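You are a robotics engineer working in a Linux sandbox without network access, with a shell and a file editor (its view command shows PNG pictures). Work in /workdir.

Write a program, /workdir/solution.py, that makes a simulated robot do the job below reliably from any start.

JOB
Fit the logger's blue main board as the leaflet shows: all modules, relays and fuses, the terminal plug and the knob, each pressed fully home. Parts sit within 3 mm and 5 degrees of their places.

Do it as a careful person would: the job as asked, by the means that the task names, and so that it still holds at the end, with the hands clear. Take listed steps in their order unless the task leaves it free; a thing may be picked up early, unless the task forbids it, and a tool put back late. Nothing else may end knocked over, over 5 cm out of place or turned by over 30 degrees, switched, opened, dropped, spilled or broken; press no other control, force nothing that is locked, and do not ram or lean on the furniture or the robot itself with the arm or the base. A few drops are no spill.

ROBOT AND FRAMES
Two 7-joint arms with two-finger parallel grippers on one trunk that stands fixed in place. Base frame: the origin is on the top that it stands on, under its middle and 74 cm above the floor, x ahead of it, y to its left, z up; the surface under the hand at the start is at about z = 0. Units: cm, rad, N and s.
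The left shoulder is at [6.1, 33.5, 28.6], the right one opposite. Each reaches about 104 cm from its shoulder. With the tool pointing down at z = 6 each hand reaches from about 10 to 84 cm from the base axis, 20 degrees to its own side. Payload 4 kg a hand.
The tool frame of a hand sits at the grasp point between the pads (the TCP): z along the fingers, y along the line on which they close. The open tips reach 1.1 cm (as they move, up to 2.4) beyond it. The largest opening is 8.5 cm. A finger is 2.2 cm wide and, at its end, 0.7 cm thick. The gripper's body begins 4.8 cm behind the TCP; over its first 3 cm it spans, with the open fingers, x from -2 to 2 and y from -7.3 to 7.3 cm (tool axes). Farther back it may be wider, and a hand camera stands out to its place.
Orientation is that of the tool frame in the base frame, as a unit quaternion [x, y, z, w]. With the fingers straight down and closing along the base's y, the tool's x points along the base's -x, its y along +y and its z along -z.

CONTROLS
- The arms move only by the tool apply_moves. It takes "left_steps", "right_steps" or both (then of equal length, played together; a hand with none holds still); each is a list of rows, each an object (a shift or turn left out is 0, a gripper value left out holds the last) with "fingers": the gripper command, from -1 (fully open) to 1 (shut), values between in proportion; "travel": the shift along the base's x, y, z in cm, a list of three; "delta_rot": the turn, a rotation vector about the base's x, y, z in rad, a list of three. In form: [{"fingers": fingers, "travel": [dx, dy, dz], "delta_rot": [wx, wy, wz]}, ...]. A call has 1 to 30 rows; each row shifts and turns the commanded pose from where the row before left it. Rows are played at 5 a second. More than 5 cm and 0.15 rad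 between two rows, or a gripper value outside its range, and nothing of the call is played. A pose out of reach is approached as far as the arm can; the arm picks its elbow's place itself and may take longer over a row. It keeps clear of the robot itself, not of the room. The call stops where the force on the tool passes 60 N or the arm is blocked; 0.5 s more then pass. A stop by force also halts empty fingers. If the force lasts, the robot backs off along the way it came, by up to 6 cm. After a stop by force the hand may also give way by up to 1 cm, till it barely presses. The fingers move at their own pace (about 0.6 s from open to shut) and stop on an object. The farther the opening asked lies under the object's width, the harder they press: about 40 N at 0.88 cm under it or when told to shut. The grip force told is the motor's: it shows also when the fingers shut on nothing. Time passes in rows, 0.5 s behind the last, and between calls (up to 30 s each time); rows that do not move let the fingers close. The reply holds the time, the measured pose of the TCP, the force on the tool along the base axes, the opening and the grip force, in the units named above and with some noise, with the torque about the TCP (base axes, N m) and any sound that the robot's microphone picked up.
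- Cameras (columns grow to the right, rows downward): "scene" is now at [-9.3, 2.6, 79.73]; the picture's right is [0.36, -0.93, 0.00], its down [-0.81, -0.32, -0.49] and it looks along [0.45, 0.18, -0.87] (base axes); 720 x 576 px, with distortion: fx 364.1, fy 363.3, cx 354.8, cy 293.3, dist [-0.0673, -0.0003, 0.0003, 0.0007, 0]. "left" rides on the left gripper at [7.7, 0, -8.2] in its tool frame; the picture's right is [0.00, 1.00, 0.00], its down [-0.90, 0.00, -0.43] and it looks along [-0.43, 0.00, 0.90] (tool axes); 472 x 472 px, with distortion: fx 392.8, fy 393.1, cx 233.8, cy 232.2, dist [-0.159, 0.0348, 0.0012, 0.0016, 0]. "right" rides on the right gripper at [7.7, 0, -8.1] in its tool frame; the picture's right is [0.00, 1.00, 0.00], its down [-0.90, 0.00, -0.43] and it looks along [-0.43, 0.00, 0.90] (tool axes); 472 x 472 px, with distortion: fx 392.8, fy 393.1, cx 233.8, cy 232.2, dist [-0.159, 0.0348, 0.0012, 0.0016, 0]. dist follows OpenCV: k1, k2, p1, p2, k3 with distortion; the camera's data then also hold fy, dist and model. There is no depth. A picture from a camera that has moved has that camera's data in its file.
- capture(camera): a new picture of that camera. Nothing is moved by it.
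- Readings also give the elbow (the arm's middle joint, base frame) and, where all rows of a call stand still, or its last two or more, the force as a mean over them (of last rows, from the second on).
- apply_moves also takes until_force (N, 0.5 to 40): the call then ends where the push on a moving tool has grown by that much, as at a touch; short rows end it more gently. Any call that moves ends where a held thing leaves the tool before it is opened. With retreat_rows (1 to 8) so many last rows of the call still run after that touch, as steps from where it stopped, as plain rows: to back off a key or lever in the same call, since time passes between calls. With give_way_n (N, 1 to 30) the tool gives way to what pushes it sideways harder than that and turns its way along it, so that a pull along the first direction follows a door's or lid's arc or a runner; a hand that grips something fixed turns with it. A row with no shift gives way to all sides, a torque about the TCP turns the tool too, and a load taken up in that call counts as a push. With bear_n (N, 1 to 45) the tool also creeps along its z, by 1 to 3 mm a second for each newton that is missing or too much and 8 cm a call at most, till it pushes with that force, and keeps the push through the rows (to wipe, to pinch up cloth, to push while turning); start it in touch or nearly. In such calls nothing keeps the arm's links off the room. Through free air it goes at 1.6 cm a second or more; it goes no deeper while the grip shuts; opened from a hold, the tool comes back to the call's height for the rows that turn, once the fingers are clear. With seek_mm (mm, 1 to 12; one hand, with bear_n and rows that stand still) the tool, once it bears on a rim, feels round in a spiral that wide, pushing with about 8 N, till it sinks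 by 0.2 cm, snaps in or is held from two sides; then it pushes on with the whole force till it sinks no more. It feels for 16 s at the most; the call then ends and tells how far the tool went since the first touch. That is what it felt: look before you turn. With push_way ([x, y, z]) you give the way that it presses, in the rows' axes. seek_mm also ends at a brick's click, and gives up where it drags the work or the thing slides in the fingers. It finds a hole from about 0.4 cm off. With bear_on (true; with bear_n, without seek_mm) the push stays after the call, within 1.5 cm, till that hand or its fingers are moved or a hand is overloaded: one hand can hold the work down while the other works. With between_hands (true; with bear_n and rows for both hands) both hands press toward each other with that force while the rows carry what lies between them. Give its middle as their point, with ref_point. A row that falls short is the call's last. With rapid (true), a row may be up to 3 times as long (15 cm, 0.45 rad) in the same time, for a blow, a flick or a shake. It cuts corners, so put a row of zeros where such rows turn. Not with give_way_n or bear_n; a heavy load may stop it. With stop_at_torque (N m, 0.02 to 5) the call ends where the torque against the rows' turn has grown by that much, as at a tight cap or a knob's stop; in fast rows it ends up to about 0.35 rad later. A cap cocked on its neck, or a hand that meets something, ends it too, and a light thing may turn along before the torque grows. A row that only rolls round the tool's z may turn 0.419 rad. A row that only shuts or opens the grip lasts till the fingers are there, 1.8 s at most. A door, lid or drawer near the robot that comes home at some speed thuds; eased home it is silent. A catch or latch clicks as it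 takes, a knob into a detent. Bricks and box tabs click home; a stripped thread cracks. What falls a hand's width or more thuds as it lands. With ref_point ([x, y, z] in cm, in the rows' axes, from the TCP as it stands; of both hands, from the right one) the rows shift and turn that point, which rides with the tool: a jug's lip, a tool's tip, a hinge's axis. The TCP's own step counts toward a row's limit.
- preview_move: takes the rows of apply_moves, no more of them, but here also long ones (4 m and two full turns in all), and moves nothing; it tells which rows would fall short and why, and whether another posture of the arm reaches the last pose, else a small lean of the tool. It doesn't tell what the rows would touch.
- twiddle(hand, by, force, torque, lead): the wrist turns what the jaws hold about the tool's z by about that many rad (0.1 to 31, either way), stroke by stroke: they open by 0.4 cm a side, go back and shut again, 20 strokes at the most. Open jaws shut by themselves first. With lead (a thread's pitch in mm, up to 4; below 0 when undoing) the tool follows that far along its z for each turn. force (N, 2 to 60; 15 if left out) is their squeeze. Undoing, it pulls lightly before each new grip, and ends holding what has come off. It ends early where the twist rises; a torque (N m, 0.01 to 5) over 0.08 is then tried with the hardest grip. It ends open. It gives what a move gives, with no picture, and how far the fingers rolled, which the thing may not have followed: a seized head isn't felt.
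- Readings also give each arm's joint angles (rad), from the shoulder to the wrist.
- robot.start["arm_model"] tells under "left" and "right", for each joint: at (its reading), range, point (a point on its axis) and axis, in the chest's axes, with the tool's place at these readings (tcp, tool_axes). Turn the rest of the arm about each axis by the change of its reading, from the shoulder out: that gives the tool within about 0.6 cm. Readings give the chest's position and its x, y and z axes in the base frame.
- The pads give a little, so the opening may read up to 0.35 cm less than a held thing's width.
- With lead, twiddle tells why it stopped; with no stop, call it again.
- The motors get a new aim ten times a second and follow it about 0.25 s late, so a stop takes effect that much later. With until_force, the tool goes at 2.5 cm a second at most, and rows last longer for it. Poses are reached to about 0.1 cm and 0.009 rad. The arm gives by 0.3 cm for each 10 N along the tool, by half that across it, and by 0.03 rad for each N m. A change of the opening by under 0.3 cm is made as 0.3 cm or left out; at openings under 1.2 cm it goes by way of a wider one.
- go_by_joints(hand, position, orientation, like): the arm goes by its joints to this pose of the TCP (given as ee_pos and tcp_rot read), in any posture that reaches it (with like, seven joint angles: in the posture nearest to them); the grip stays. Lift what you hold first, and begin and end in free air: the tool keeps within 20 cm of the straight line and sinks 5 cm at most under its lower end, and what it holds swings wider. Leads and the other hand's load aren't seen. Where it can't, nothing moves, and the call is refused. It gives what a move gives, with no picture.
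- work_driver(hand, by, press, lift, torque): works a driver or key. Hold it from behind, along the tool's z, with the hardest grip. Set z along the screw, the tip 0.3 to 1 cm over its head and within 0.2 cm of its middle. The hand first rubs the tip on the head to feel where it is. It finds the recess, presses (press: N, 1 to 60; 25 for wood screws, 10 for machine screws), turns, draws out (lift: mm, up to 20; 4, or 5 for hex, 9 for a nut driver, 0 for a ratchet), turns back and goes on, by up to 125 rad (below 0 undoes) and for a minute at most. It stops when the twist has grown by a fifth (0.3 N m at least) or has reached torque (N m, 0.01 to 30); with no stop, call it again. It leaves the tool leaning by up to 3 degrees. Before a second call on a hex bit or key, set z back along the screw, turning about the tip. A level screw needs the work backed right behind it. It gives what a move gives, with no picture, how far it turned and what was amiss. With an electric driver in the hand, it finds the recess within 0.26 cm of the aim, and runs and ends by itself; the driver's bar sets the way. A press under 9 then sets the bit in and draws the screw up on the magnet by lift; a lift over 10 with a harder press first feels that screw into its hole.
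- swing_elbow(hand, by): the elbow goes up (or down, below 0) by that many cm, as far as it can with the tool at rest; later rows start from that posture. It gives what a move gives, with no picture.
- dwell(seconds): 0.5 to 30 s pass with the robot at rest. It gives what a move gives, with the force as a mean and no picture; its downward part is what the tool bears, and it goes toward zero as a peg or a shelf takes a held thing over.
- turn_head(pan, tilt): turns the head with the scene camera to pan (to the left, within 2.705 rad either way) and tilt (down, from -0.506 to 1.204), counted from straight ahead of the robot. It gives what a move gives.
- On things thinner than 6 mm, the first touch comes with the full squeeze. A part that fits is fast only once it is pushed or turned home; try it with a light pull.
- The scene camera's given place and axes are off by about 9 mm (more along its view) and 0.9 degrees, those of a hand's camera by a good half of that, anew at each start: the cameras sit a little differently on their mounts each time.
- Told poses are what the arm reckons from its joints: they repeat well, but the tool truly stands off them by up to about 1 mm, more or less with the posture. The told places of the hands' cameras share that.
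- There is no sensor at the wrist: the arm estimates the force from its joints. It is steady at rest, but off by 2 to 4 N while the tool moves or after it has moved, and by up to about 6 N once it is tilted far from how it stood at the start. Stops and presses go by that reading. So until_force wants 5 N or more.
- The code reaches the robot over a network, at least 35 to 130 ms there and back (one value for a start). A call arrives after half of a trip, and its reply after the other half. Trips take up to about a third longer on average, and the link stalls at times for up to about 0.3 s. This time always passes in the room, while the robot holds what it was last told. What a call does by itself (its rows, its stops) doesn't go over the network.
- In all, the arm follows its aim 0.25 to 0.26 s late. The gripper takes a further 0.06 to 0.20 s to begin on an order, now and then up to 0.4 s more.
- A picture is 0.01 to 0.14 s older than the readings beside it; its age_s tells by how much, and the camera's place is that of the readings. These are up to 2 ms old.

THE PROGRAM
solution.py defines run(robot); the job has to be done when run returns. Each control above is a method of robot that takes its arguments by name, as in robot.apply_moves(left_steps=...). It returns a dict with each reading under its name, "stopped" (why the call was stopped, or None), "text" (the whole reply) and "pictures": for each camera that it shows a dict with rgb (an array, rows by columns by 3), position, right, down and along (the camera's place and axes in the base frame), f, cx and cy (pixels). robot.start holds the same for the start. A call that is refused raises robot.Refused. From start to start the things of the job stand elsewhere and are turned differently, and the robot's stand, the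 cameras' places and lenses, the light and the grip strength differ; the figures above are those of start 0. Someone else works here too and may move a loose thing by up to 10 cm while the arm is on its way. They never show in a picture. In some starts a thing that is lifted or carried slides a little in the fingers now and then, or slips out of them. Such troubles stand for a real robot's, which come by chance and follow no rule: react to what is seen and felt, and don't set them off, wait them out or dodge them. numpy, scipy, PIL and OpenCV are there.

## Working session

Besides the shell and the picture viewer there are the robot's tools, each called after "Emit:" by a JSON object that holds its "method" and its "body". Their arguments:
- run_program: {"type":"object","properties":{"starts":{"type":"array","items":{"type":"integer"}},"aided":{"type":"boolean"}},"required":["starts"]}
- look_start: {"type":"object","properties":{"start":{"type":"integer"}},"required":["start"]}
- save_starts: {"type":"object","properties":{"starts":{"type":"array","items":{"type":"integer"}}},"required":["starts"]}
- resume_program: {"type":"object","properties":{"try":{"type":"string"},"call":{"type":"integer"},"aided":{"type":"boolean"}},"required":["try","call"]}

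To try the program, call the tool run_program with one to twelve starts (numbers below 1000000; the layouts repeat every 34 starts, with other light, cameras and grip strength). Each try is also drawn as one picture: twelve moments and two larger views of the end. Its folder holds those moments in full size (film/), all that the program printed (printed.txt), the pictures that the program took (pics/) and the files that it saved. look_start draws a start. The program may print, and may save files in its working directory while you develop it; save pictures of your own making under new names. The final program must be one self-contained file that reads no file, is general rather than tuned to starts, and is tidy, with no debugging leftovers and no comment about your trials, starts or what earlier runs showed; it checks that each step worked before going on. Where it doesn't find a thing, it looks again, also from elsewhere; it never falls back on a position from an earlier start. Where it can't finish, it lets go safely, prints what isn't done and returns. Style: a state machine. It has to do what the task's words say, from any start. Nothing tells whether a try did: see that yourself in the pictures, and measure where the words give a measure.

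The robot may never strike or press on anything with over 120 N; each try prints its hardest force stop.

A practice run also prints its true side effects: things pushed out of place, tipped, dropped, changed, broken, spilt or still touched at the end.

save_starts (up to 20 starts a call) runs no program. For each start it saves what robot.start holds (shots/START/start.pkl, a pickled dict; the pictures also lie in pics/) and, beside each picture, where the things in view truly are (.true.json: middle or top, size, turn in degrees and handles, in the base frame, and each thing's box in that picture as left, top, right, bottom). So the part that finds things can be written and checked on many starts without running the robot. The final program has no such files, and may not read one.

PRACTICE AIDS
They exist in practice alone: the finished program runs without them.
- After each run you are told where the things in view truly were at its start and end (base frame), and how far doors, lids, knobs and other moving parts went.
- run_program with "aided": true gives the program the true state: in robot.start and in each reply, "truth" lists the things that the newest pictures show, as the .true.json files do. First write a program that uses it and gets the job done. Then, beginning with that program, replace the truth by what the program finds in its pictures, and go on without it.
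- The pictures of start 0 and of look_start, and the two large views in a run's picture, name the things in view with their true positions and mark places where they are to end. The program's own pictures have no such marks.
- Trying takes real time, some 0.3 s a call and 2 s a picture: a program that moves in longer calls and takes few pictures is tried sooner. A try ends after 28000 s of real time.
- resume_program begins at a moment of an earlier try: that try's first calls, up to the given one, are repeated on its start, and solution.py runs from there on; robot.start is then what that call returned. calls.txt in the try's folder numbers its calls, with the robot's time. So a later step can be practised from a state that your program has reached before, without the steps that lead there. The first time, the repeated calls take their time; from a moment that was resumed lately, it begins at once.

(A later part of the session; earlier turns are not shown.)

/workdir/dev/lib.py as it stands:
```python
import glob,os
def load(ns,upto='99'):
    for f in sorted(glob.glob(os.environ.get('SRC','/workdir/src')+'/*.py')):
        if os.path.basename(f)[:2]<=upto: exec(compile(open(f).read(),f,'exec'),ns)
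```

```bash
cd /workdir && ls && wc -l src/*.py && ls runs | tail -20
```

```text
bak
dev
frozen
pics
runs
shots
solution.py
src
start0
viz
    22 src/00_head.py
   165 src/10_geometry.py
    94 src/15_model.py
   190 src/20_things.py
   195 src/30_vision.py
   324 src/35_search.py
   338 src/40_arm.py
    78 src/45_room.py
   285 src/50_world.py
   233 src/55_plan.py
   118 src/60_rig.py
   164 src/65_moves.py
   505 src/70_job.py
  2711 total
015_start1
016_start0
017_start0
017_start1
017_start2
018_start0
019_start3
020_start1
020_start12
020_start2
021_start1
021_start12
022_start1
022_start31
023_start1
023_start5
024_start6
025_start10
025_start8
025_start9
```

```bash
cd /workdir && cat dev/use_dev.sh dev/devrun.py dev/hooks.py dev/build.py dev/check.py
```

```text
# use_dev.sh ["DROP dict"] [seed]
rm -rf /workdir/frozen; cp -r /workdir/src /workdir/frozen
printf 'import sys,os\nos.environ["SRC"]="/workdir/frozen"\nos.environ["DROP"]="%s"\nos.environ["SEED"]="%s"\nsys.path.insert(0,"/workdir/dev")\nfrom devrun import run\n' "${1:-None}" "${2:-0}" > /workdir/solution.py
"""dev wrapper: logs states, records replies (log.pkl), checkpoints; replay offline with dev/replay.py"""
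import sys,os,pickle,time,io,traceback,re,json
sys.path.insert(0,'/workdir/dev')
import lib;lib.load(globals())
np.set_printoptions(precision=2,suppress=True,linewidth=220)
NAMES={'display module':'display','controller module':'controller','red driver module':'driver','purple shunt module':'shunt','orange relay':'relay','red blade fuse':'red fuse','blue blade fuse':'blue fuse','green terminal plug':'plug','silver knob':'knob','fuse stand':'stand','blue main board':'board','logger leaflet':'leaflet'}
KN={id(v):k for k,v in KINDS.items()};KN[id(BOARD_KIND)]='board'
def nm(k): return KN[id(k)]
def pp(P): return '(%.2f %.2f %.2f y%.1f t%.1f)'%(*P[:3,3],np.degrees(heading(P[:3,0])),np.degrees(np.arccos(np.clip(P[2,2],-1,1))))
class Rec:
    """wraps the robot"""
    def __init__(s,r,keep=True):
        s.r=r;s.start=r.start;s.Refused=r.Refused;s.n=0;s.pics=0;s.t=r.start.get('time',0);s.truth={};s.f=open('log.pkl','wb') if keep else None;s.put(('start',{},r.start));s.real=0
    def put(s,x):
        if s.f: pickle.dump(x,s.f);s.f.flush()
    def __getattr__(s,name):
        def f(**kw):
            s.n+=1;t0=time.time()
            try: o=getattr(s.r,name)(**kw)
            except s.Refused as e: s.put((name,kw,str(e)));raise
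            finally: s.real+=time.time()-t0
            o=dict(o);s.put((name,kw,o));s.t=o.get('time',s.t);s.pics=s.n if name=='capture' else s.pics
            if o.get('stopped'): print('     #%d %s STOP %s'%(s.n,name,o['stopped'].replace('the force on the tool changed by as much as was asked','FORCE').replace("; the commanded pose now lies on the row's line, as far along as the tool got",'')[:200]))
            if o.get('heard'): print('     #%d heard %s'%(s.n,o['heard']))
            if name=='capture' and o.get('truth'): s.truth=o['truth']
            return o
        return f
class P(pickle.Pickler):
    def persistent_id(s,o):
        if isinstance(o,Kind): return nm(o)
        if isinstance(o,Rec): return 'robot'
        if isinstance(o,Picture):
            if not hasattr(o,'file'):
                o.file=os.path.abspath('kept_%d.pkl'%rec().n);pickle.dump({k:v.astype(np.float16) if k in('rgb','smooth') else v for k,v in o.__dict__.items()},open(o.file,'wb'))
            return o.file
def loadck(b,robot):
    class U(pickle.Unpickler):
        def persistent_load(s,k):
            if k.endswith('.pkl'):
                p=Picture.__new__(Picture);p.__dict__={a:v.astype(np.float32) if a in('rgb','smooth') else v for a,v in pickle.load(open(k,'rb')).items()};return p
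            return robot if k=='robot' else BOARD_KIND if k=='board' else KINDS[k]
    return U(io.BytesIO(b)).load()
def after(cls,name,fn):
    old=getattr(cls,name) if cls else globals()[name]
    def new(*a,**k):
        r=old(*a,**k);fn(r,*a,**k);return r
    if cls: setattr(cls,name,new)
    else: globals()[name]=new
J=[None]
def rec(): return J[0].rig.robot
def tru(kind,place):
    c=carry(place,kind.model.middle);T=[t for t in rec().truth if NAMES.get(t['name'])==nm(kind)]
    if not T: return ''
    t=min(T,key=lambda t:np.linalg.norm(t['centre']-c));return ' TRUE d%s y%.0f t%.0f'%(c-t['centre'],t['yaw'],t['tilt'])
exec(open('/workdir/dev/hooks.py').read())
STATES=['survey','calibrate','take_stock','next_step','find','inspect','plan','pick','carry','set_down','insert','press','verify','recover','final_check','finish']
STATES+=[n for n in EXTRA_STATES if hasattr(Job,n)]
CK=[]
def wrap(name):
    old=getattr(Job,name)
    def new(s):
        r=s.rig.robot;J[0]=s
        print('[%s] step %s #%d pic %d t %.0f real %.0f (robot %.0f)'%(name,s.step,r.n,r.pics,r.t,time.time()-T0,r.real),flush=True)
        if r.f:
            tb=s.world.table
            if tb is not None: pics=tb.__dict__.pop('pictures',None)
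            b=io.BytesIO();P(b).dump(s)
            if tb is not None and pics: tb.pictures=pics
            pickle.dump((r.n,name,r.pics,b.getvalue()),open('ck.pkl','ab'))
        try: return old(s)
        except Setback as e: print('  !! SETBACK in %s step %s #%d: %s'%(name,s.step,r.n,str(e)[:200]));SB.append((s.step,name,str(e)[:50]));raise
    new.__name__=name;setattr(Job,name,new)
SB=[]
for n in STATES: wrap(n)
T0=time.time()
job_run=run
SO=[None]
def summary(r):
    sys.stdout.close();sys.stdout=SO[0];print(*[l[:150] for l in open('log.txt').read().split('\n')[-3:] if l[:1] not in ' ['],end='')
    print('SUMMARY calls %d pics %d t %.0f real %.0f (robot %.0f) fitted %d setbacks %s'%(r.n,r.pics,r.t,time.time()-T0,r.real,len(J[0].world.fitted),' '.join('%s:%s:%s x%d;'%(a,b,c[-16:],SB.count((a,b,c))) for a,b,c in list(dict.fromkeys(SB))[:12])))
def run(robot):
    global T0;T0=time.time();SB.clear()
    r=Rec(robot);SO[0]=sys.stdout;sys.stdout=open('log.txt','w')
    try: job_run(r)
    except Exception: traceback.print_exc(file=sys.stdout)
    summary(r)
def checkpoints(folder):
    f=open(folder+'/ck.pkl','rb');out=[]
    while True:
        try: out.append(pickle.load(f))
        except EOFError: return out
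def resume(robot,folder,call,state=None,edit=None):
    n,name,pics,b=[c for c in checkpoints(folder) if c[0]==call and state in(None,c[1])][0]
    r=Rec(robot);r.n=n;r.pics=pics;job=loadck(b,r);J[0]=job
    SO[0]=sys.stdout;sys.stdout=open('log.txt','w')
    if edit: edit(job)
    job.survey=getattr(job,name) if name!='survey' else job.survey
    try: job.run()
    except Exception: traceback.print_exc(file=sys.stdout)
    summary(r)
def attach(robot,folder,call,state=None):
    n,name,pics,b=[c for c in checkpoints('/workdir/runs/'+folder) if c[0]==call and state in(None,c[1])][0]
    r=Rec(robot);r.n=n;r.pics=pics;job=loadck(b,r);J[0]=job
    return job,name
def true_of(name,near=None):
    T=[t for t in rec().truth if NAMES.get(t['name'])==name]
    return None if not T else T[0] if near is None else min(T,key=lambda t:np.linalg.norm(t['centre']-near))
EXTRA_STATES=['line_up','approach','overlook','watch']
def sg(s): return 'g%.1f q%.2f s%.2f n%d sc%.2f'%(s.gain,s.quality,s.fit.support,s.fit.count,s.score)
after(World,'place_board',lambda r,w,p:print('   board',r and (pp(r.place),sg(r),tru(BOARD_KIND,r.place))))
LL=[None]
def leaf(r,w,*a):
    if w.leaflet is not LL[0]: print('   leaflet',w.leaflet is not None and pp(w.leaflet));LL[0]=w.leaflet
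after(World,'place_leaflet',leaf)
after(World,'note_changes',lambda r,w,p:w.changes and print('   changes',np.array(w.changes).round(1).tolist(),'pic',rec().pics))
after(None,'calibrate',lambda r,p,f,b,pr:print('   calib sup %.2f'%f[-1].support,difference(r[0],np.eye(4))*(1,1,1,57,57,57),pp(r[1])))
_obs=World.observe
def observe(w,p,busy=None):
    old=list(w.loose);t=time.time();_obs(w,p,busy)
    for x in w.loose:
        if x not in old: print('   + %s %s%s pic %d'%(nm(x.kind),pp(x.place),tru(x.kind,x.place),rec().pics))
    for x in old:
        if x not in w.loose: print('   - %s %s%s pic %d'%(nm(x.kind),pp(x.place),tru(x.kind,x.place),rec().pics))
World.observe=observe
after(World,'measure',lambda r,w,part,p:print('   measure %s %s %s lead %.2f%s pic %d'%(nm(part.kind),pp(r[0].place),sg(r[0]),r[1],tru(part.kind,r[0].place),rec().pics)))
after(World,'settle',lambda r,w,part,*a:print('   settle',part.where,pp(part.place),tru(part.kind,part.place)))
after(World,'confirm',lambda r,w,part,p:print('   confirm',r,pp(part.place),tru(part.kind,part.place),'pic',rec().pics))
after(World,'sight_board',lambda r,w,p:print('   sight_board',None if r is None else difference(inverse(w.board)@r,np.eye(4))*(1,1,1,57,57,57),'sup %.2f n %d'%(LAST[0].support,LAST[0].count)))
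after(World,'height_over_seat',lambda r,w,step,p,*a:print('   height',step,r if r is None else '%.2f'%r,' | '.join('%.2f '%(x.place-w.seat(step))[2,3]+sg(x) for x in EXM[-3:]),'pic',rec().pics))
EXM=[]
after(None,'examine',lambda r,*a,**k:EXM.__setitem__(slice(None),EXM[-2:]+[r]))
LAST=[None]
after(None,'fit_pose',lambda r,*a,**k:LAST.__setitem__(0,r))
def tl(T): return '%d%s'%(np.degrees(np.arccos(np.clip(-T[2,2],-1,1)))+.5,'' if abs(T[2,0])<.05 else 'h' if T[2,0]>0 else 'l')
after(Planner,'plan',lambda m,pl,st,*a:print('   plan',m and '%s w%.2f %s>%s %s %s cost %.1f'%(m.hand,m.width,tl(st.place@m.grip),tl(m.end.place@m.grip),m.end.where,pp(m.end.place),m.cost)))
after(Planner,'tumble',lambda m,pl,st:print('   tumble',m and '%s w%.2f rough %d %s>%s %s fall %.1f lands %.0f'%(m.hand,m.width,m.rough,tl(st.place@m.grip),tl(m.end.place@m.grip),pp(m.end.place),pl.kind.model.solid.moved(m.end.place).bottom(),np.degrees(np.arccos(pl.kind.landing(m.end.place[None,2,:3])[0,2])))))
def rows_log(r,rig,hand,rows,**k):
    j=J[0];s=''
    if j.mover.hold and j.move and j.mover.held_place()[2,3]-j.move.end.place[2,3]<2.2 and np.linalg.norm((j.mover.held_place()-j.move.end.place)[:2,3])<1:
        e=j.move.end.place;print('     #%d rel'%rec().n,difference(inverse(e)@j.mover.held_place(),np.eye(4))*(1,1,1,57,57,57),'F',rig.reply[hand+'_contact_force'],'w',rig.width(hand),'%.0fN'%k['until_force'] if k else '')
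    elif len(rows)==1 and rows[0].get('fingers')==1: print('     #%d shut w %.2f F %s'%(rec().n,rig.width(hand),rig.reply[hand+'_contact_force']))
after(Rig,'rows',rows_log)

def tin(tool,place,model):
    c=carry(place,model.middle);T=[t for t in rec().truth if NAMES.get(t['name'])==nm(J[0].kind)]
    if not T: return ''
    t=min(T,key=lambda t:np.linalg.norm(t['centre']-c));return 'TRUE d%s y%.0f/%.0f t%.0f/%.0f'%(c-t['centre'],t['yaw'],np.degrees(heading(place[:3,0])),t['tilt'],np.degrees(np.arccos(np.clip(place[2,2],-1,1))))
def dd(r,tool,place,model): return difference(inverse(tool)@r.place,inverse(tool)@place,carry(inverse(tool)@place,model.middle))*(1,1,1,57,57,57)
after(None,'fit_held',lambda r,p,m,tool,place:print('   held',dd(r,tool,place,m),'sup %.2f n %d pic %d'%(r.support,r.count,rec().pics),tin(tool,r.place,m)))
after(None,'fit_gripped',lambda r,p,m,tool,place:print('   gripped',dd(r[0],tool,place,m),'sup %.2f n %d marks %d pic %d'%(r[0].support,r[0].count,len(r[1].points),rec().pics),tin(tool,r[0].place,m)))

DROP=eval(os.environ.get('DROP','None'))
DR=np.random.default_rng(int(os.environ.get('SEED','0')));DROPPED={}
_carry=Job.carry
def carry_and_drop(job):
    """practice only: lets the part fall on the way, to exercise the recovery"""
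    if DROP and DROPPED.get(job.step,0)<DROP.get('each',1) and job.step in DROP.get('steps',range(10)) and (job.move.end.where=='board' or not DROP.get('board')):
        DROPPED[job.step]=DROPPED.get(job.step,0)+1;m=job.mover;h=job.move.hand
        way=m.route(h,job.move.postures[1])
        if way:
            qs=np.vstack([between(a,b,.05) for a,b in zip([job.rig.posture(h)]+way,way)])
            P=job.rig.chains[h].forward(qs)[2]@m.hold.offset
            ok=np.arange(1,len(qs))
            if DROP.get('board'): ok=[k for k in ok if np.all(np.abs(carry(inverse(job.world.board),P[k,:3,3])[:2])<(12.5,8))] or ok[-1:]
            m.travel(h,qs[DR.choice(ok)]);print('  ** DROP at',pp(m.held_place()));job.rig.open(h,job.rig.width(h)+1.2)
            job.rig.call('dwell',seconds=1.5);raise Dropped('dropped for practice')
    return _carry(job)
Job.carry=carry_and_drop

after(None,'fit_watched',lambda r,p,m,o,tool,place:print('   watched',dd(r,tool,place,m),'sup %.2f n %d pic %d'%(r.support,r.count,rec().pics),tin(tool,r.place,m)))
import glob
parts=[open(f).read().rstrip('\n') for f in sorted(glob.glob('/workdir/src/*.py'))]
open('/workdir/solution.py','w').write(parts[0]+'\n\n'+'\n\n\n'.join(parts[1:])+'\n')
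"""check.py RUN: setbacks and the last lines of each start of a run"""
import sys,glob,re
for d in sorted(glob.glob('/workdir/runs/%03d_*'%int(sys.argv[1]))):
    L=open(d+'/log.txt').read().split('\n');print(d)
    for l in L:
        if 'SETBACK' in l or 'Error' in l or 'fitted' in l[:12] or l.startswith('All') or 'could not' in l: print('  ',l.strip()[:150])
    print('   rims',sum('rim'==l.strip() for l in L),'presses',sum(l.startswith('[press') for l in L),'set_downs',sum(l.startswith('[set_down') for l in L),[l[:70] for l in L if l.startswith('SUMM')])
```

```bash
cd /workdir && cat src/70_job.py
```

```text
# ---------------------------------------------------------------------------- the job

PATIENCE = 14       # setbacks allowed for each step
CLOSE, FAR = 17.0, 30.0     # how far a hand camera stays from what it measures, and from what it looks for
CLEAR_LEAD = 1.0    # the lead over its double that tells which way round a part lies
FEELING, SEATING, PRESSING = 7.0, 20.0, 34.0    # forces
SPOTS = [np.zeros(3), *(0.22 * level(k * np.pi / 3) for k in (0, 3, 1, 4, 2, 5))]     # round a socket's middle
ROUGH_BOARD = looseness(np.eye(4), (1.0, 1.0, 1.0), (0.03, 0.03, 0.1))
FLAT_BOARD = looseness(np.eye(4), (3.0, 3.0, 0.02), (0.0005, 0.0005, 0.2))
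KNOWN_BOARD = looseness(np.eye(4), (0.02, 0.02, 0.02), (0.0005, 0.0005, 0.0005))


class Job:
    """The state machine: each state does one stage of the job, checks it and returns the next state."""

    def __init__(self, robot):
        self.rig, self.world = Rig(robot), World()
        self.mover = Mover(self.rig, self.world)
        self.pan = robot.start["head pan, tilt"][0]
        self.step = self.part = self.move = self.trouble = None
        self.setbacks = self.moves = self.fumbles = self.misses = 0
        self.banned, self.duds, self.pressed, self.reviewed = set(), [], False, False

    def run(self):
        state = self.survey
        while state is not None:
            try:
                state = state()
            except Setback as setback:
                self.setbacks, self.trouble = self.setbacks + 1, setback
                state = self.after_setback(state)

    def after_setback(self, state):
        if isinstance(self.trouble, Dropped) and self.mover.hold:
            for reach, worth in ((5, 0.3), (12, 0.03), (22, 0.005)):
                self.world.hint(self.mover.held_place()[:3, 3], reach, worth)
            self.mover.hold = None
        if self.setbacks > PATIENCE:
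            return self.finish
        return state if self.step is None else self.recover

    @property
    def kind(self):
        return KINDS[STEPS[self.step][0]]

    # -------------------------------------------------------------- getting to know the table

    def scan(self):
        """Head pictures to both sides and, last, of the middle."""
        pictures = []
        for side in (-0.8, 0.8, 0.0):
            self.rig.turn_head(self.pan + side)
            pictures.append(self.rig.picture("scene"))
        return pictures

    def place_room(self, pictures):
        world = self.world
        world.table, world.leaflet = Table(pictures), None
        sighting = next(filter(None, map(world.place_board, pictures[::-1])), None)
        if sighting:
            world.place_leaflet(pictures[-1])
        world.walls = world.table.walls(world.leaflet)
        return sighting

    def survey(self):
        """Finds table, board and leaflet with the head camera and parks the arms."""
        sighting = self.place_room(self.scan())
        self.mover.choose_rests()
        self.mover.park(*HANDS, floor=UNSEEN_FLOOR)
        if not sighting:
            raise Setback("the main board is not to be seen")
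        self.pan = heading(self.world.board[:3, 3] - HEAD[:3])
        if not self.place_room(self.scan()) or self.world.leaflet is None:
            raise Setback("the main board or the leaflet is not to be seen")
        return self.calibrate

    def calibrate_hand(self, hand):
        rig, world, tried, pictures, fits = self.rig, self.world, [], [], []

        def novelty(cameras):
            turns = [np.einsum("nij,ij->n", cameras[:, :3, :3], picture.pose[:3, :3]) for picture in tried]
            return sum(4 * np.exp(trace - 3) for trace in turns)

        for _ in range(7):
            picture = self.mover.look(world.board[:3, 3] + 2.5 * EZ, 27, (0.55,) if pictures else (0, 0.3, 0.55),
                                      novelty, (hand,))
            tried.append(picture)
            view = Evidence(picture, world.seen(picture))
            sighting = search([view], BOARD_KIND, world.board[:3, 3] + DECK * EZ, ROUGH_BOARD, 0.7)
            if sighting.fit.support > 0.5:
                pictures.append(picture)
                fits.append(sighting.fit)
                rig.mounts[hand], world.board = calibrate(pictures, fits, flattened(sighting.place), FLAT_BOARD)
            if len(fits) == 4:
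                break
        misses = [difference(picture.told @ rig.mounts[hand] @ inverse(picture.pose) @ fit.place, world.board,
                             world.board[:3, 3])[:3] for picture, fit in zip(pictures, fits)]
        if len(fits) < 4 or np.abs(misses).max() > 0.3:
            raise Setback(f"the {hand} camera's pictures of the board do not agree")

    def calibrate(self):
        """Works out from pictures of the board how each camera sits on its mount."""
        rig, world = self.rig, self.world
        for hand in HANDS:
            self.calibrate_hand(hand)
        self.mover.park(*HANDS)
        pictures, board = self.scan(), world.board
        sighting = search([Evidence(pictures[-1], world.seen(pictures[-1]))], BOARD_KIND, board[:3, 3] + DECK * EZ,
                          ROUGH_BOARD)
        rig.mounts["scene"] = calibrate(pictures[-1:], [sighting.fit], board, KNOWN_BOARD)[0]
        for picture in pictures:
            picture.pose = picture.told @ rig.mounts["scene"]
        world.place_leaflet(pictures[-1], 0)
        world.table, world.leaflet_margin = Table(pictures), 1.5
        world.walls = world.table.walls(world.leaflet)
        world.note_spots(pictures)
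        return self.take_stock

    def look_at(self, spot):
        """Notes what lies round a spot of the table; returns the picture, unless no hand gets there."""
        try:
            picture = self.mover.look(spot + EZ, FAR, (0, 0.35, 0.7), lambda cameras: 3 * (1 + cameras[:, 2, 2]))
        except Unreachable:
            self.world.tick_off(spot)
            return None
        self.world.observe(picture)
        self.world.tick_off(spot, picture)
        return picture

    def take_stock(self):
        """Looks at all that stands out from the mat."""
        while self.world.missing() and (spot := self.world.best_spot(1.5)) is not None:
            self.look_at(spot)
        return self.next_step

    def review_room(self, picture):
        """Follows the board and the leaflet if they have been moved; tells whether the board shows in its old place."""
        world, before = self.world, self.world.board
        bare = picture.behind(*(thing.solid for thing in world.things()[1:]))
        fit = fit_pose([bare], BOARD, before, ON_TABLE, (3, 2, 2))
        shift = np.linalg.norm(difference(fit.place, before, before[:3, 3]) * (1, 1, 1, 0, 0, 10))
        unmoved = fit.support > 0.45 and fit.count > 40 and shift < 0.4
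        if not unmoved:
            sighting = world.place_board(picture)
            if sighting and (sighting.fit.support < 0.45 or sighting.fit.count < max(300, fit.count)):
                world.board = before
        world.place_leaflet(picture)
        return unmoved

    def overlook(self):
        """Parks the arms and notes with the head camera what has changed."""
        self.mover.park(*HANDS)
        picture = self.rig.picture("scene")
        self.review_room(picture)
        self.world.note_changes(picture)
        return self.find

    # -------------------------------------------------------------- one step of the leaflet

    def next_step(self):
        """Takes up the first step that isn't done."""
        self.step = next((step for step in range(len(STEPS)) if step not in self.world.fitted), None)
        self.setbacks = self.moves = self.fumbles = self.misses = 0
        self.banned, self.duds, self.world.changes = set(), [], []
        return self.final_check if self.step is None else self.overlook

    def look_round(self, least, anywhere):
        """Looks at one spot after another until it sees the part, or something that may be the part."""
        world, kind = self.world, self.kind
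        while not world.of_kind(kind) and (spot := world.best_spot(least)) is not None:
            picture = self.look_at(spot)
            if picture is not None and not world.of_kind(kind):
                points = [point for point in world.suspects(picture, kind, anywhere)
                          if all(np.linalg.norm(point - dud) > 2.5 for dud in self.duds)]
                world.loose += [Thing(kind, kind.model.placed(np.eye(3), point), "unclear") for point in points[:1]]

    def find(self):
        """Searches the likely spots, then what the head camera shows anew, then the rest of the table."""
        world = self.world
        for least, anywhere in ((0.6, False), (0.6, True), (0.15, True)):
            self.look_round(least, anywhere)
            if world.of_kind(self.kind):
                self.part = min(world.of_kind(self.kind), key=lambda part: (not part.checked, part.where != "table"))
                return self.inspect
            self.mover.park(*HANDS)
            world.note_spots(self.scan())
            world.hint(world.board[:3, 3], 10, 0.01)
            for thing in world.loose:
                world.hint(thing.middle, 3, 0.03)
        self.duds = []
        raise Setback("it is nowhere to be seen")

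    def inspect(self):
        """Measures the part in close pictures until it is clear how it lies and which way round."""
        world, part, pictures = self.world, self.part, []

        def rate(cameras):
            cost = sameness(pictures, part.middle)(cameras)
            if part.kind.double is None or part.lead > CLEAR_LEAD:
                return cost
            telling = np.repeat([telling_apart(part.kind, part.place, eye) for eye in cameras[::8, :3, 3]], 8)
            return cost + 3 * (1 - telling / telling.max())

        def look(*arguments):
            pictures.append(self.mover.look(part.middle, *arguments, without=part))
            if world.on_board(part.middle):
                world.register(pictures[-1])

        look(CLOSE + 3, (0, 0.3, 0.6), lambda cameras: 3 + 3 * cameras[:, 2, 2])
        world.observe(pictures[0], None if part.where == "table" else part)
        if part not in world.loose:
            raise Setback("it is no longer where it was")
        for _ in range(3):
            look(CLOSE, (0.5, 0.8, 1.1), rate)
            sighting, lead = world.measure(part, pictures)
            if sighting.score < LIKELY or lead > CLEAR_LEAD:
                break
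        if sighting.score < LIKELY:
            self.duds.append(part.middle)
            world.forget(part)
            world.hint(part.middle, 11, 0.02)
            world.observe(pictures[-1])
            raise Setback("it can't be made out")
        part.place, part.lead = sighting.place, min(lead, 2 * CLEAR_LEAD)
        world.settle(part, self.step, pictures)
        return self.press if part.where == "board" else self.plan

    def plan(self):
        """Chooses the next move of the part."""
        world, part = self.world, self.part
        self.review_room(self.rig.picture("scene"))
        self.move, self.moves, start = None, self.moves + 1, Station(part.place, part.where)
        if self.moves > 2 * PATIENCE:
            raise Setback("it does not come to lie so that it can be fitted")
        if self.fumbles % 3 < 2:
            self.move = self.mover.planner(part.kind, part, banned=self.banned).plan(start, world.goals(self.step))
        if self.move is None:
            rough = list(rough_clasps(part.kind.model, part.place))
            self.move = self.mover.planner(part.kind, part, rough=rough).tumble(start)
        self.fumbles += 1
        if self.move is None:
            self.banned = set()
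            raise Setback("there is no way to take it")
        return self.approach

    def standoff(self, station, grip):
        """The tool pose from which the hand has a free way to the part at a station."""
        tool = self.mover.planner(self.kind, self.part).passage(self.move.hand, station, grip, self.move.width, SLACK)
        if tool is None:
            raise Setback("there is no room for the fingers")
        return tool

    def approach(self):
        """Checks from above that the part is still there, and brings the open fingers down round it."""
        rig, world, part, move, hand = self.rig, self.world, self.part, self.move, self.move.hand
        rig.open(hand, move.width + GAPE)
        self.mover.travel(hand, move.postures[0])
        picture = rig.picture(hand)
        self.banned.add(move.key)
        if not world.confirm(part, picture):
            raise Setback("it doesn't show where it was measured")
        world.observe(picture, part)
        rig.glide(hand, self.standoff(Station(part.place, part.where), move.grip))
        if rig.sink(hand, part.place @ move.grip, 10) > 0.3:
            raise Setback("the fingers met something on their way to the part")
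        return self.pick

    def pick(self):
        """Grips the part, notes how it looks in the fingers and lifts it."""
        rig, world, part, move, hand = self.rig, self.world, self.part, self.move, self.move.hand
        rig.open(hand, 0)
        tool = rig.tool(hand)
        expected = tool @ pinched(inverse(tool) @ part.place, move.grip)
        fit, model = fit_gripped(world.masked(rig.picture(hand), part), self.kind.model, tool, expected)
        as_planned = -0.4 < rig.width(hand) - move.width < 0.25 and fit.support > 0.35
        if not (as_planned or move.rough and rig.width(hand) > 0.15):
            rig.open(hand, move.width + GAPE)
            raise Setback("the fingers did not close on the part as planned")
        self.mover.hold = Hold(hand, part, rig.width(hand), inverse(tool) @ fit.place, model)
        world.forget(part)
        if rig.rise(hand, STANDOFF):
            raise Setback("the part would not lift")
        self.banned.discard(move.key)
        self.fumbles = 0
        return self.carry

    def measure_hold(self):
        """Follows the part in the fingers; returns the hand's picture and whether the part shows in it."""
        hold = self.mover.hold
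        self.mover.check_hold()
        picture, tool = self.rig.picture(hold.hand), self.rig.tool(hold.hand)
        fit = fit_held(self.world.masked(picture), hold.model, tool, tool @ hold.offset)
        if fit.support > 0.4:
            hold.offset = inverse(tool) @ fit.place
        return picture, fit.support > 0.4

    def without_part(self, picture, margin):
        return picture.behind(self.kind.model.solid.grown(margin).moved(self.mover.held_place()))

    def carry(self):
        """Takes the part to above its next station."""
        self.mover.travel(self.move.hand, self.move.postures[1])
        return self.watch if self.move.end.where == "board" else self.set_down

    def watch(self):
        """Brings the free hand's camera to the side of the socket, if there is room for it."""
        with suppress(Unreachable):
            self.mover.watch(self.move.end.place)
        return self.line_up

    def let_go(self, station):
        """Opens the fingers and draws the hand back; the part is then at the station."""
        rig, mover, hand = self.rig, self.mover, self.move.hand
        place, grip = mover.held_place(), inverse(mover.hold.offset)
        clear = mover.planner(self.kind).passage(hand, Station(place, station.where), grip, self.move.width, SLACK)
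        self.part = Thing(self.kind, station.place, station.where, True, mover.hold.part.lead)
        self.world.loose.append(self.part)
        mover.hold, self.pressed = None, False
        rig.open(hand, self.move.width + GAPE)
        rig.glide(hand, raised(rig.aims[hand], STANDOFF) if clear is None else clear, 1.0)

    def set_down(self):
        """Lowers the part till it touches the table."""
        rig, mover, world, move, hand = self.rig, self.mover, self.world, self.move, self.move.hand
        world.observe(self.without_part(self.measure_hold()[0], 0.6))
        grip, hover = inverse(mover.hold.offset), Station(raised(move.end.place, 0.3))
        self.standoff(hover, grip)
        if rig.sink(hand, hover.place @ grip, 8) < 0.15:
            rig.rise(hand, -0.8, 0.06, until_force=5)
        rig.ease_off(hand)
        if mover.shape(hand, 0).moved(rig.tool(hand)).bottom() > 0.9:
            world.note_obstacle(mover.held_place()[:3, 3])
            raise Setback("something is under the part")
        self.let_go(move.end)
        return self.inspect

    def sight_socket(self):
        """Measures the held part and its socket in the same pictures; tells whether the board shows in them."""
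        rig, world, end, hold = self.rig, self.world, self.move.end, self.mover.hold
        own, held = self.measure_hold()
        boards = [world.sight_board(self.without_part(own, 0.1))]
        if boards[0] is not None:
            end.place = boards[0] @ end.socket
        if not self.mover.is_parked(OTHER[hold.hand]):
            side, tool = rig.picture(OTHER[hold.hand]), rig.tool(hold.hand)
            boards.append(world.sight_board(self.without_part(side, 0.5)))
            if boards[1] is not None:
                side.pose = end.place @ inverse(boards[1] @ end.socket) @ side.pose
                fit = fit_watched([world.masked(own), world.masked(side)], self.kind.model, hold.model, tool,
                                  tool @ hold.offset)
                if fit.support > 0.55:
                    held, hold.offset = True, inverse(tool) @ fit.place
        if not held:
            raise Setback("the part is not in the fingers as it should be")
        self.standoff(end, inverse(hold.offset))
        return any(board is not None for board in boards)

    def steer(self, depth, aside=(0, 0, 0), step=0.8, **options):
        """Sends the held part to a depth below the rim of its socket."""
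        place = raised(self.move.end.place @ pose(place=aside), self.kind.lead - depth)
        return self.rig.glide(self.move.hand, place @ inverse(self.mover.hold.offset), step, **options)

    def in_socket(self):
        """Where the held part is: across its socket, and below the rim."""
        x, y, z = (inverse(self.move.end.place) @ self.mover.held_place())[:3, 3]
        return np.array([x, y, 0.0]), self.kind.lead - z

    def line_up(self):
        """Brings the part over its socket and measures both again from there."""
        if self.in_socket()[1] > -2:
            self.rig.rise(self.move.hand, self.in_socket()[1] + 1.2)
        if not self.sight_socket() and not self.review_room(self.rig.picture("scene")):
            raise Setback("the board doesn't show where it was")
        if self.steer(-0.8, until_force=10):
            raise Setback("something is in the way over the socket")
        self.sight_socket()
        self.steer(-0.35, until_force=FEELING)
        self.rig.snapped = False
        return self.insert

    def push(self, aside):
        """Pushes the held part down at a spot of its socket; tells whether it has gone in."""
        rig, lead = self.rig, self.kind.lead
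        for force in (SEATING, 1.4 * SEATING):
            self.steer(lead + force * GIVE, aside, 0.1, until_force=force)
            if rig.snapped:
                return True
            if self.in_socket()[1] > 0.3 * lead:
                self.sight_socket()
            aside, depth = self.in_socket()
            if depth > lead + 0.3:
                raise Setback("the part has passed by its socket")
            if depth < 0.3 * lead or np.linalg.norm(aside) > 0.35:
                return False
        return True

    def insert(self):
        """Pushes the part into its socket; after a miss it lines up anew and also tries the spots round the middle."""
        end, again = self.move.end, self.misses % 2
        for index, aside in enumerate(SPOTS if again else SPOTS[:1]):
            if index:
                self.rig.rise(self.move.hand, self.in_socket()[1] + 0.3)
                self.steer(-0.3, aside)
            if self.push(aside):
                self.rig.ease_off(self.move.hand)
                self.let_go(end)
                return self.verify
        self.misses += 1
        if not again:
            return self.line_up
        self.banned.add(self.move.key)
        self.mover.hold.part.lead = -CLEAR_LEAD * (self.misses % 4 == 0)
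        raise Setback("the part does not go into its socket")

    def press(self):
        """Pushes the part home from above with the shut fingers."""
        rig, model = self.rig, self.kind.model
        top = self.world.seat(self.step) @ pose(place=(self.kind.clasps[0].frame[0, 3], 0, model.high[2]))
        tools = [(3 * abs(lean) + (quarter % 2 == 0), top @ pose(turn(EZ * quarter * np.pi / 2) @ turn(EY * lean)
                                                                @ FINGERS_DOWN) @ pose(place=-EZ * tip_reach(0)))
                 for quarter in range(4) for lean in (0, -0.3, 0.3)]
        hand = self.mover.reach([(cost, hand, raised(tool, 4)) for cost, tool in tools for hand in HANDS],
                                0, self.part, 0.1, 3.6)
        rig.snapped, self.pressed = False, True
        rig.rise(hand, -3.0, until_force=10)
        rig.rise(hand, -1.3 - PRESSING * GIVE, 0.1, until_force=PRESSING)
        rig.rise(hand, 5.0)
        return self.verify

    def verify(self):
        """Measures how the part sits on the board; it is home once it is down and has snapped or been pressed."""
        world, pictures, middle = self.world, [], carry(self.world.seat(self.step), self.kind.model.middle)
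        while len(pictures) < 2:
            picture = self.mover.look(middle, CLOSE, (0.75, 0.95), sameness(pictures, middle), without=self.part)
            pictures.append(picture)
            if not world.register(picture):
                continue
            height = world.height_over_seat(self.step, picture, self.part)
            if height is not None and height < 0.2 and (self.rig.snapped or self.pressed):
                world.forget(self.part)
                world.fitted.add(self.step)
                return self.next_step
            if height is not None and height < self.kind.lead - 0.25 and not self.pressed:
                return self.press
        raise Setback("the part is not home")

    # -------------------------------------------------------------- setbacks and the end

    def back_off(self):
        """Raises each hand that is low over the table."""
        for hand in HANDS:
            tool = self.rig.tool(hand)
            height = self.mover.shape(hand, 0).moved(tool).bottom()
            if height < 7:
                self.rig.glide(hand, raised(tool, 7.5 - height), 1.0)

    def recover(self):
        """Gets clear, lays down a part that is still held and starts the step anew."""
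        mover, hold = self.mover, self.mover.hold
        self.back_off()
        if hold is None:
            return self.overlook
        self.review_room(self.rig.picture("scene"))
        mover.check_hold()
        self.move = mover.planner(self.kind).set_aside(hold.hand, mover.held_place(), inverse(hold.offset), hold.width)
        if self.move is None:
            raise Setback("there is no place to lay the part down")
        return self.carry

    def final_check(self):
        """Looks over the whole board from two sides and presses again what doesn't show as home."""
        world, pictures = self.world, []
        doubtful, middle = set(world.fitted), world.board[:3, 3] + 3 * EZ
        while doubtful and len(pictures) < 4 and not self.reviewed:
            picture = self.mover.look(middle, 22, (0.55, 0.75), sameness(pictures, middle))
            pictures.append(picture)
            world.register(picture)
            heights = {step: world.height_over_seat(step, picture) for step in doubtful}
            doubtful = {step for step, height in heights.items() if height is None or height > 0.22}
        if self.reviewed or not doubtful:
            return self.finish
        self.reviewed = True
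        world.fitted -= doubtful
        world.loose += [Thing(KINDS[STEPS[step][0]], world.seat(step), "board", True, CLEAR_LEAD) for step in doubtful]
        return self.next_step

    def finish(self):
        """Lets go, takes the hands away and tells what is left undone."""
        rig, mover = self.rig, self.mover
        try:
            if mover.hold:
                hand = mover.hold.hand
                rig.sink(hand, raised(rig.tool(hand), -mover.shape(hand, 0).moved(rig.tool(hand)).bottom()), FEELING)
                mover.hold = None
                rig.open(hand, min(rig.width(hand) + GAPE, FULL_OPENING))
            self.back_off()
            mover.park(*HANDS)
        except Setback as setback:
            print(f"The arms could not be parked: {setback}.")
        undone = [name for step, (name, _, _) in enumerate(STEPS) if step not in self.world.fitted]
        print(f"Not fitted: {', '.join(undone)} ({self.trouble})." if undone else "All parts are fitted.")


def run(robot):
    Job(robot).run()
```

```bash
cd /workdir && sh dev/use_dev.sh && cat solution.py
```

```text
import sys,os
os.environ["SRC"]="/workdir/frozen"
os.environ["DROP"]="None"
os.environ["SEED"]="0"
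sys.path.insert(0,"/workdir/dev")
from devrun import run
```

Emit:
{"method": "run_program", "body": {"starts": [11,13,14], "aided": true}}

```text
start 11: the program ran to its end; ended at 1593 s after 793 calls; force stops 0; side effects: none; picture: runs/026_start11/film.png
truly, at the start (base frame, cm): blue main board middle [31.0, -1.5, 2.1], turned -91.0 degrees; display module middle [8.7, 13.4, 0.9], turned 138.0 degrees; controller module middle [44.1, 17.3, 0.9], turned -32.0 degrees; red driver module middle [12.3, 4.6, 1.4], turned -43.0 degrees; purple shunt module middle [12.6, -18.8, 1.0], turned -52.0 degrees; orange relay middle [35.3, -27.4, 1.1], turned 15.0 degrees; red blade fuse middle [19.0, 13.7, 0.2], turned -78.0 degrees; blue blade fuse middle [40.5, 31.9, 0.2], turned 35.0 degrees; green terminal plug middle [42.7, -34.0, 0.8], turned -179.0 degrees; silver knob middle [28.3, -26.3, 0.9], turned -172.0 degrees; logger leaflet middle [53.2, -9.4, 13.3], turned -84.0 degrees; fuse stand middle [27.5, 26.5, 0.6], turned -90.0 degrees
truly, at the end (base frame, cm): blue main board middle [31.0, -1.5, 2.1], turned -91.0 degrees; display module middle [34.9, 4.6, 3.0], turned -91.0 degrees; controller module middle [29.7, 5.2, 3.0], turned -91.0 degrees; red driver module middle [34.7, -3.0, 3.4], turned -91.0 degrees; purple shunt module middle [29.6, -2.2, 3.0], turned -91.0 degrees; orange relay middle [30.7, -8.7, 4.1], turned -92.0 degrees; orange relay middle [35.0, -8.8, 4.0], turned -91.0 degrees; blue blade fuse middle [25.7, 3.2, 3.2], turned -91.0 degrees; green terminal plug middle [31.3, -40.8, 0.8], turned 140.0 degrees; silver knob middle [28.3, -26.3, 0.9], turned -172.0 degrees
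Not fitted: plug, knob (go_by_joints was refused: it found no way there; nothing moved).SUMMARY calls 793 pics 785 t 1593 real 812 (robot 603) fitted 8 setbacks 2:insert: into its socket x1; 8:carry:t of the fingers x1; 8:carry: no way there; n x14;

start 13: the program ran to its end; ended at 1394 s after 649 calls; force stops 0; side effects: none; picture: runs/026_start13/film.png
truly, at the start (base frame, cm): blue main board middle [22.5, 5.2, 2.1], turned -156.0 degrees; display module middle [38.7, 25.9, 0.9], turned 114.0 degrees; controller module middle [26.1, 29.1, 0.9], turned 172.0 degrees; red driver module middle [21.6, -25.2, 1.4], turned 18.0 degrees; purple shunt module middle [10.7, -21.7, 1.0], turned 138.0 degrees; orange relay middle [33.1, -11.1, 1.1], turned -129.0 degrees; orange relay middle [18.1, -17.0, 1.1], turned -1.0 degrees; red blade fuse middle [30.6, 19.8, 0.2], turned 171.0 degrees; green terminal plug middle [22.9, -16.1, 0.8], turned 56.0 degrees; silver knob middle [30.6, -25.6, 0.9], turned -60.0 degrees; logger leaflet middle [54.9, 9.1, 13.3], turned -95.0 degrees; fuse stand middle [27.5, 36.5, 0.6], turned -90.0 degrees
truly, at the end (base frame, cm): blue main board middle [22.6, 5.2, 2.1], turned -156.0 degrees; display module middle [29.7, 4.3, 3.0], turned -156.0 degrees; controller module middle [28.0, 9.2, 3.0], turned -155.0 degrees; red driver module middle [22.8, 1.2, 3.4], turned -156.0 degrees; purple shunt module middle [21.3, 6.2, 3.0], turned -156.0 degrees; orange relay middle [15.9, 2.4, 4.0], turned -156.0 degrees; orange relay middle [17.8, -1.6, 4.1], turned -156.0 degrees; red blade fuse middle [28.2, 13.6, 3.2], turned -156.0 degrees; blue blade fuse middle [24.5, 12.0, 3.2], turned -157.0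 degrees; green terminal plug middle [19.7, 9.7, 3.2], turned -156.0 degrees; silver knob middle [13.8, 6.1, 3.9], turned 18.0 degrees
All parts are fitted.SUMMARY calls 649 pics 647 t 1394 real 660 (robot 485) fitted 10 setbacks

start 14: the program ran to its end; ended at 1004 s after 503 calls; force stops 0; side effects: none; picture: runs/026_start14/film.png
truly, at the start (base frame, cm): blue main board middle [27.5, -15.0, 2.1], turned -90.0 degrees; display module middle [32.0, 7.5, 0.9], turned -85.0 degrees; controller module middle [11.0, 3.3, 0.9], turned -142.0 degrees; red driver module middle [18.7, -33.0, 1.4], turned -23.0 degrees; purple shunt module middle [29.4, -35.7, 1.0], turned -72.0 degrees; orange relay middle [43.6, -52.4, 1.1], turned -155.0 degrees; red blade fuse middle [49.8, 18.7, 0.2], turned -130.0 degrees; blue blade fuse middle [24.2, 25.9, 0.2], turned 18.0 degrees; green terminal plug middle [33.2, -30.7, 0.8], turned -118.0 degrees; silver knob middle [28.1, -42.4, 0.9], turned -157.0 degrees; logger leaflet middle [50.0, -14.9, 13.3], turned -91.0 degrees
truly, at the end (base frame, cm): blue main board middle [27.5, -15.0, 2.1], turned -90.0 degrees; display module middle [31.3, -8.8, 3.0], turned -90.0 degrees; controller module middle [26.1, -8.4, 2.9], turned -90.0 degrees; red driver module middle [31.3, -16.4, 3.4], turned -91.0 degrees; purple shunt module middle [26.1, -15.8, 3.0], turned -90.0 degrees; orange relay middle [31.7, -22.2, 4.0], turned -90.0 degrees; orange relay middle [42.9, -52.5, 1.1], turned -162.0 degrees; red blade fuse middle [49.8, 18.7, 0.2], turned -130.0 degrees; blue blade fuse middle [24.2, 25.9, 0.2], turned 18.0 degrees; green terminal plug middle [33.2, -30.7, 0.8], turned -118.0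 degrees; silver knob middle [28.1, -42.4, 0.9], turned -157.0 degrees
Not fitted: relay, red fuse, blue fuse, plug, knob (go_by_joints was refused: it found no way there; nothing moved).SUMMARY calls 503 pics 495 t 1004 real 487 (robot 340) fitted 5 setbacks 1:inspect:an't be made out x2; 5:carry: no way there; n x15;
```

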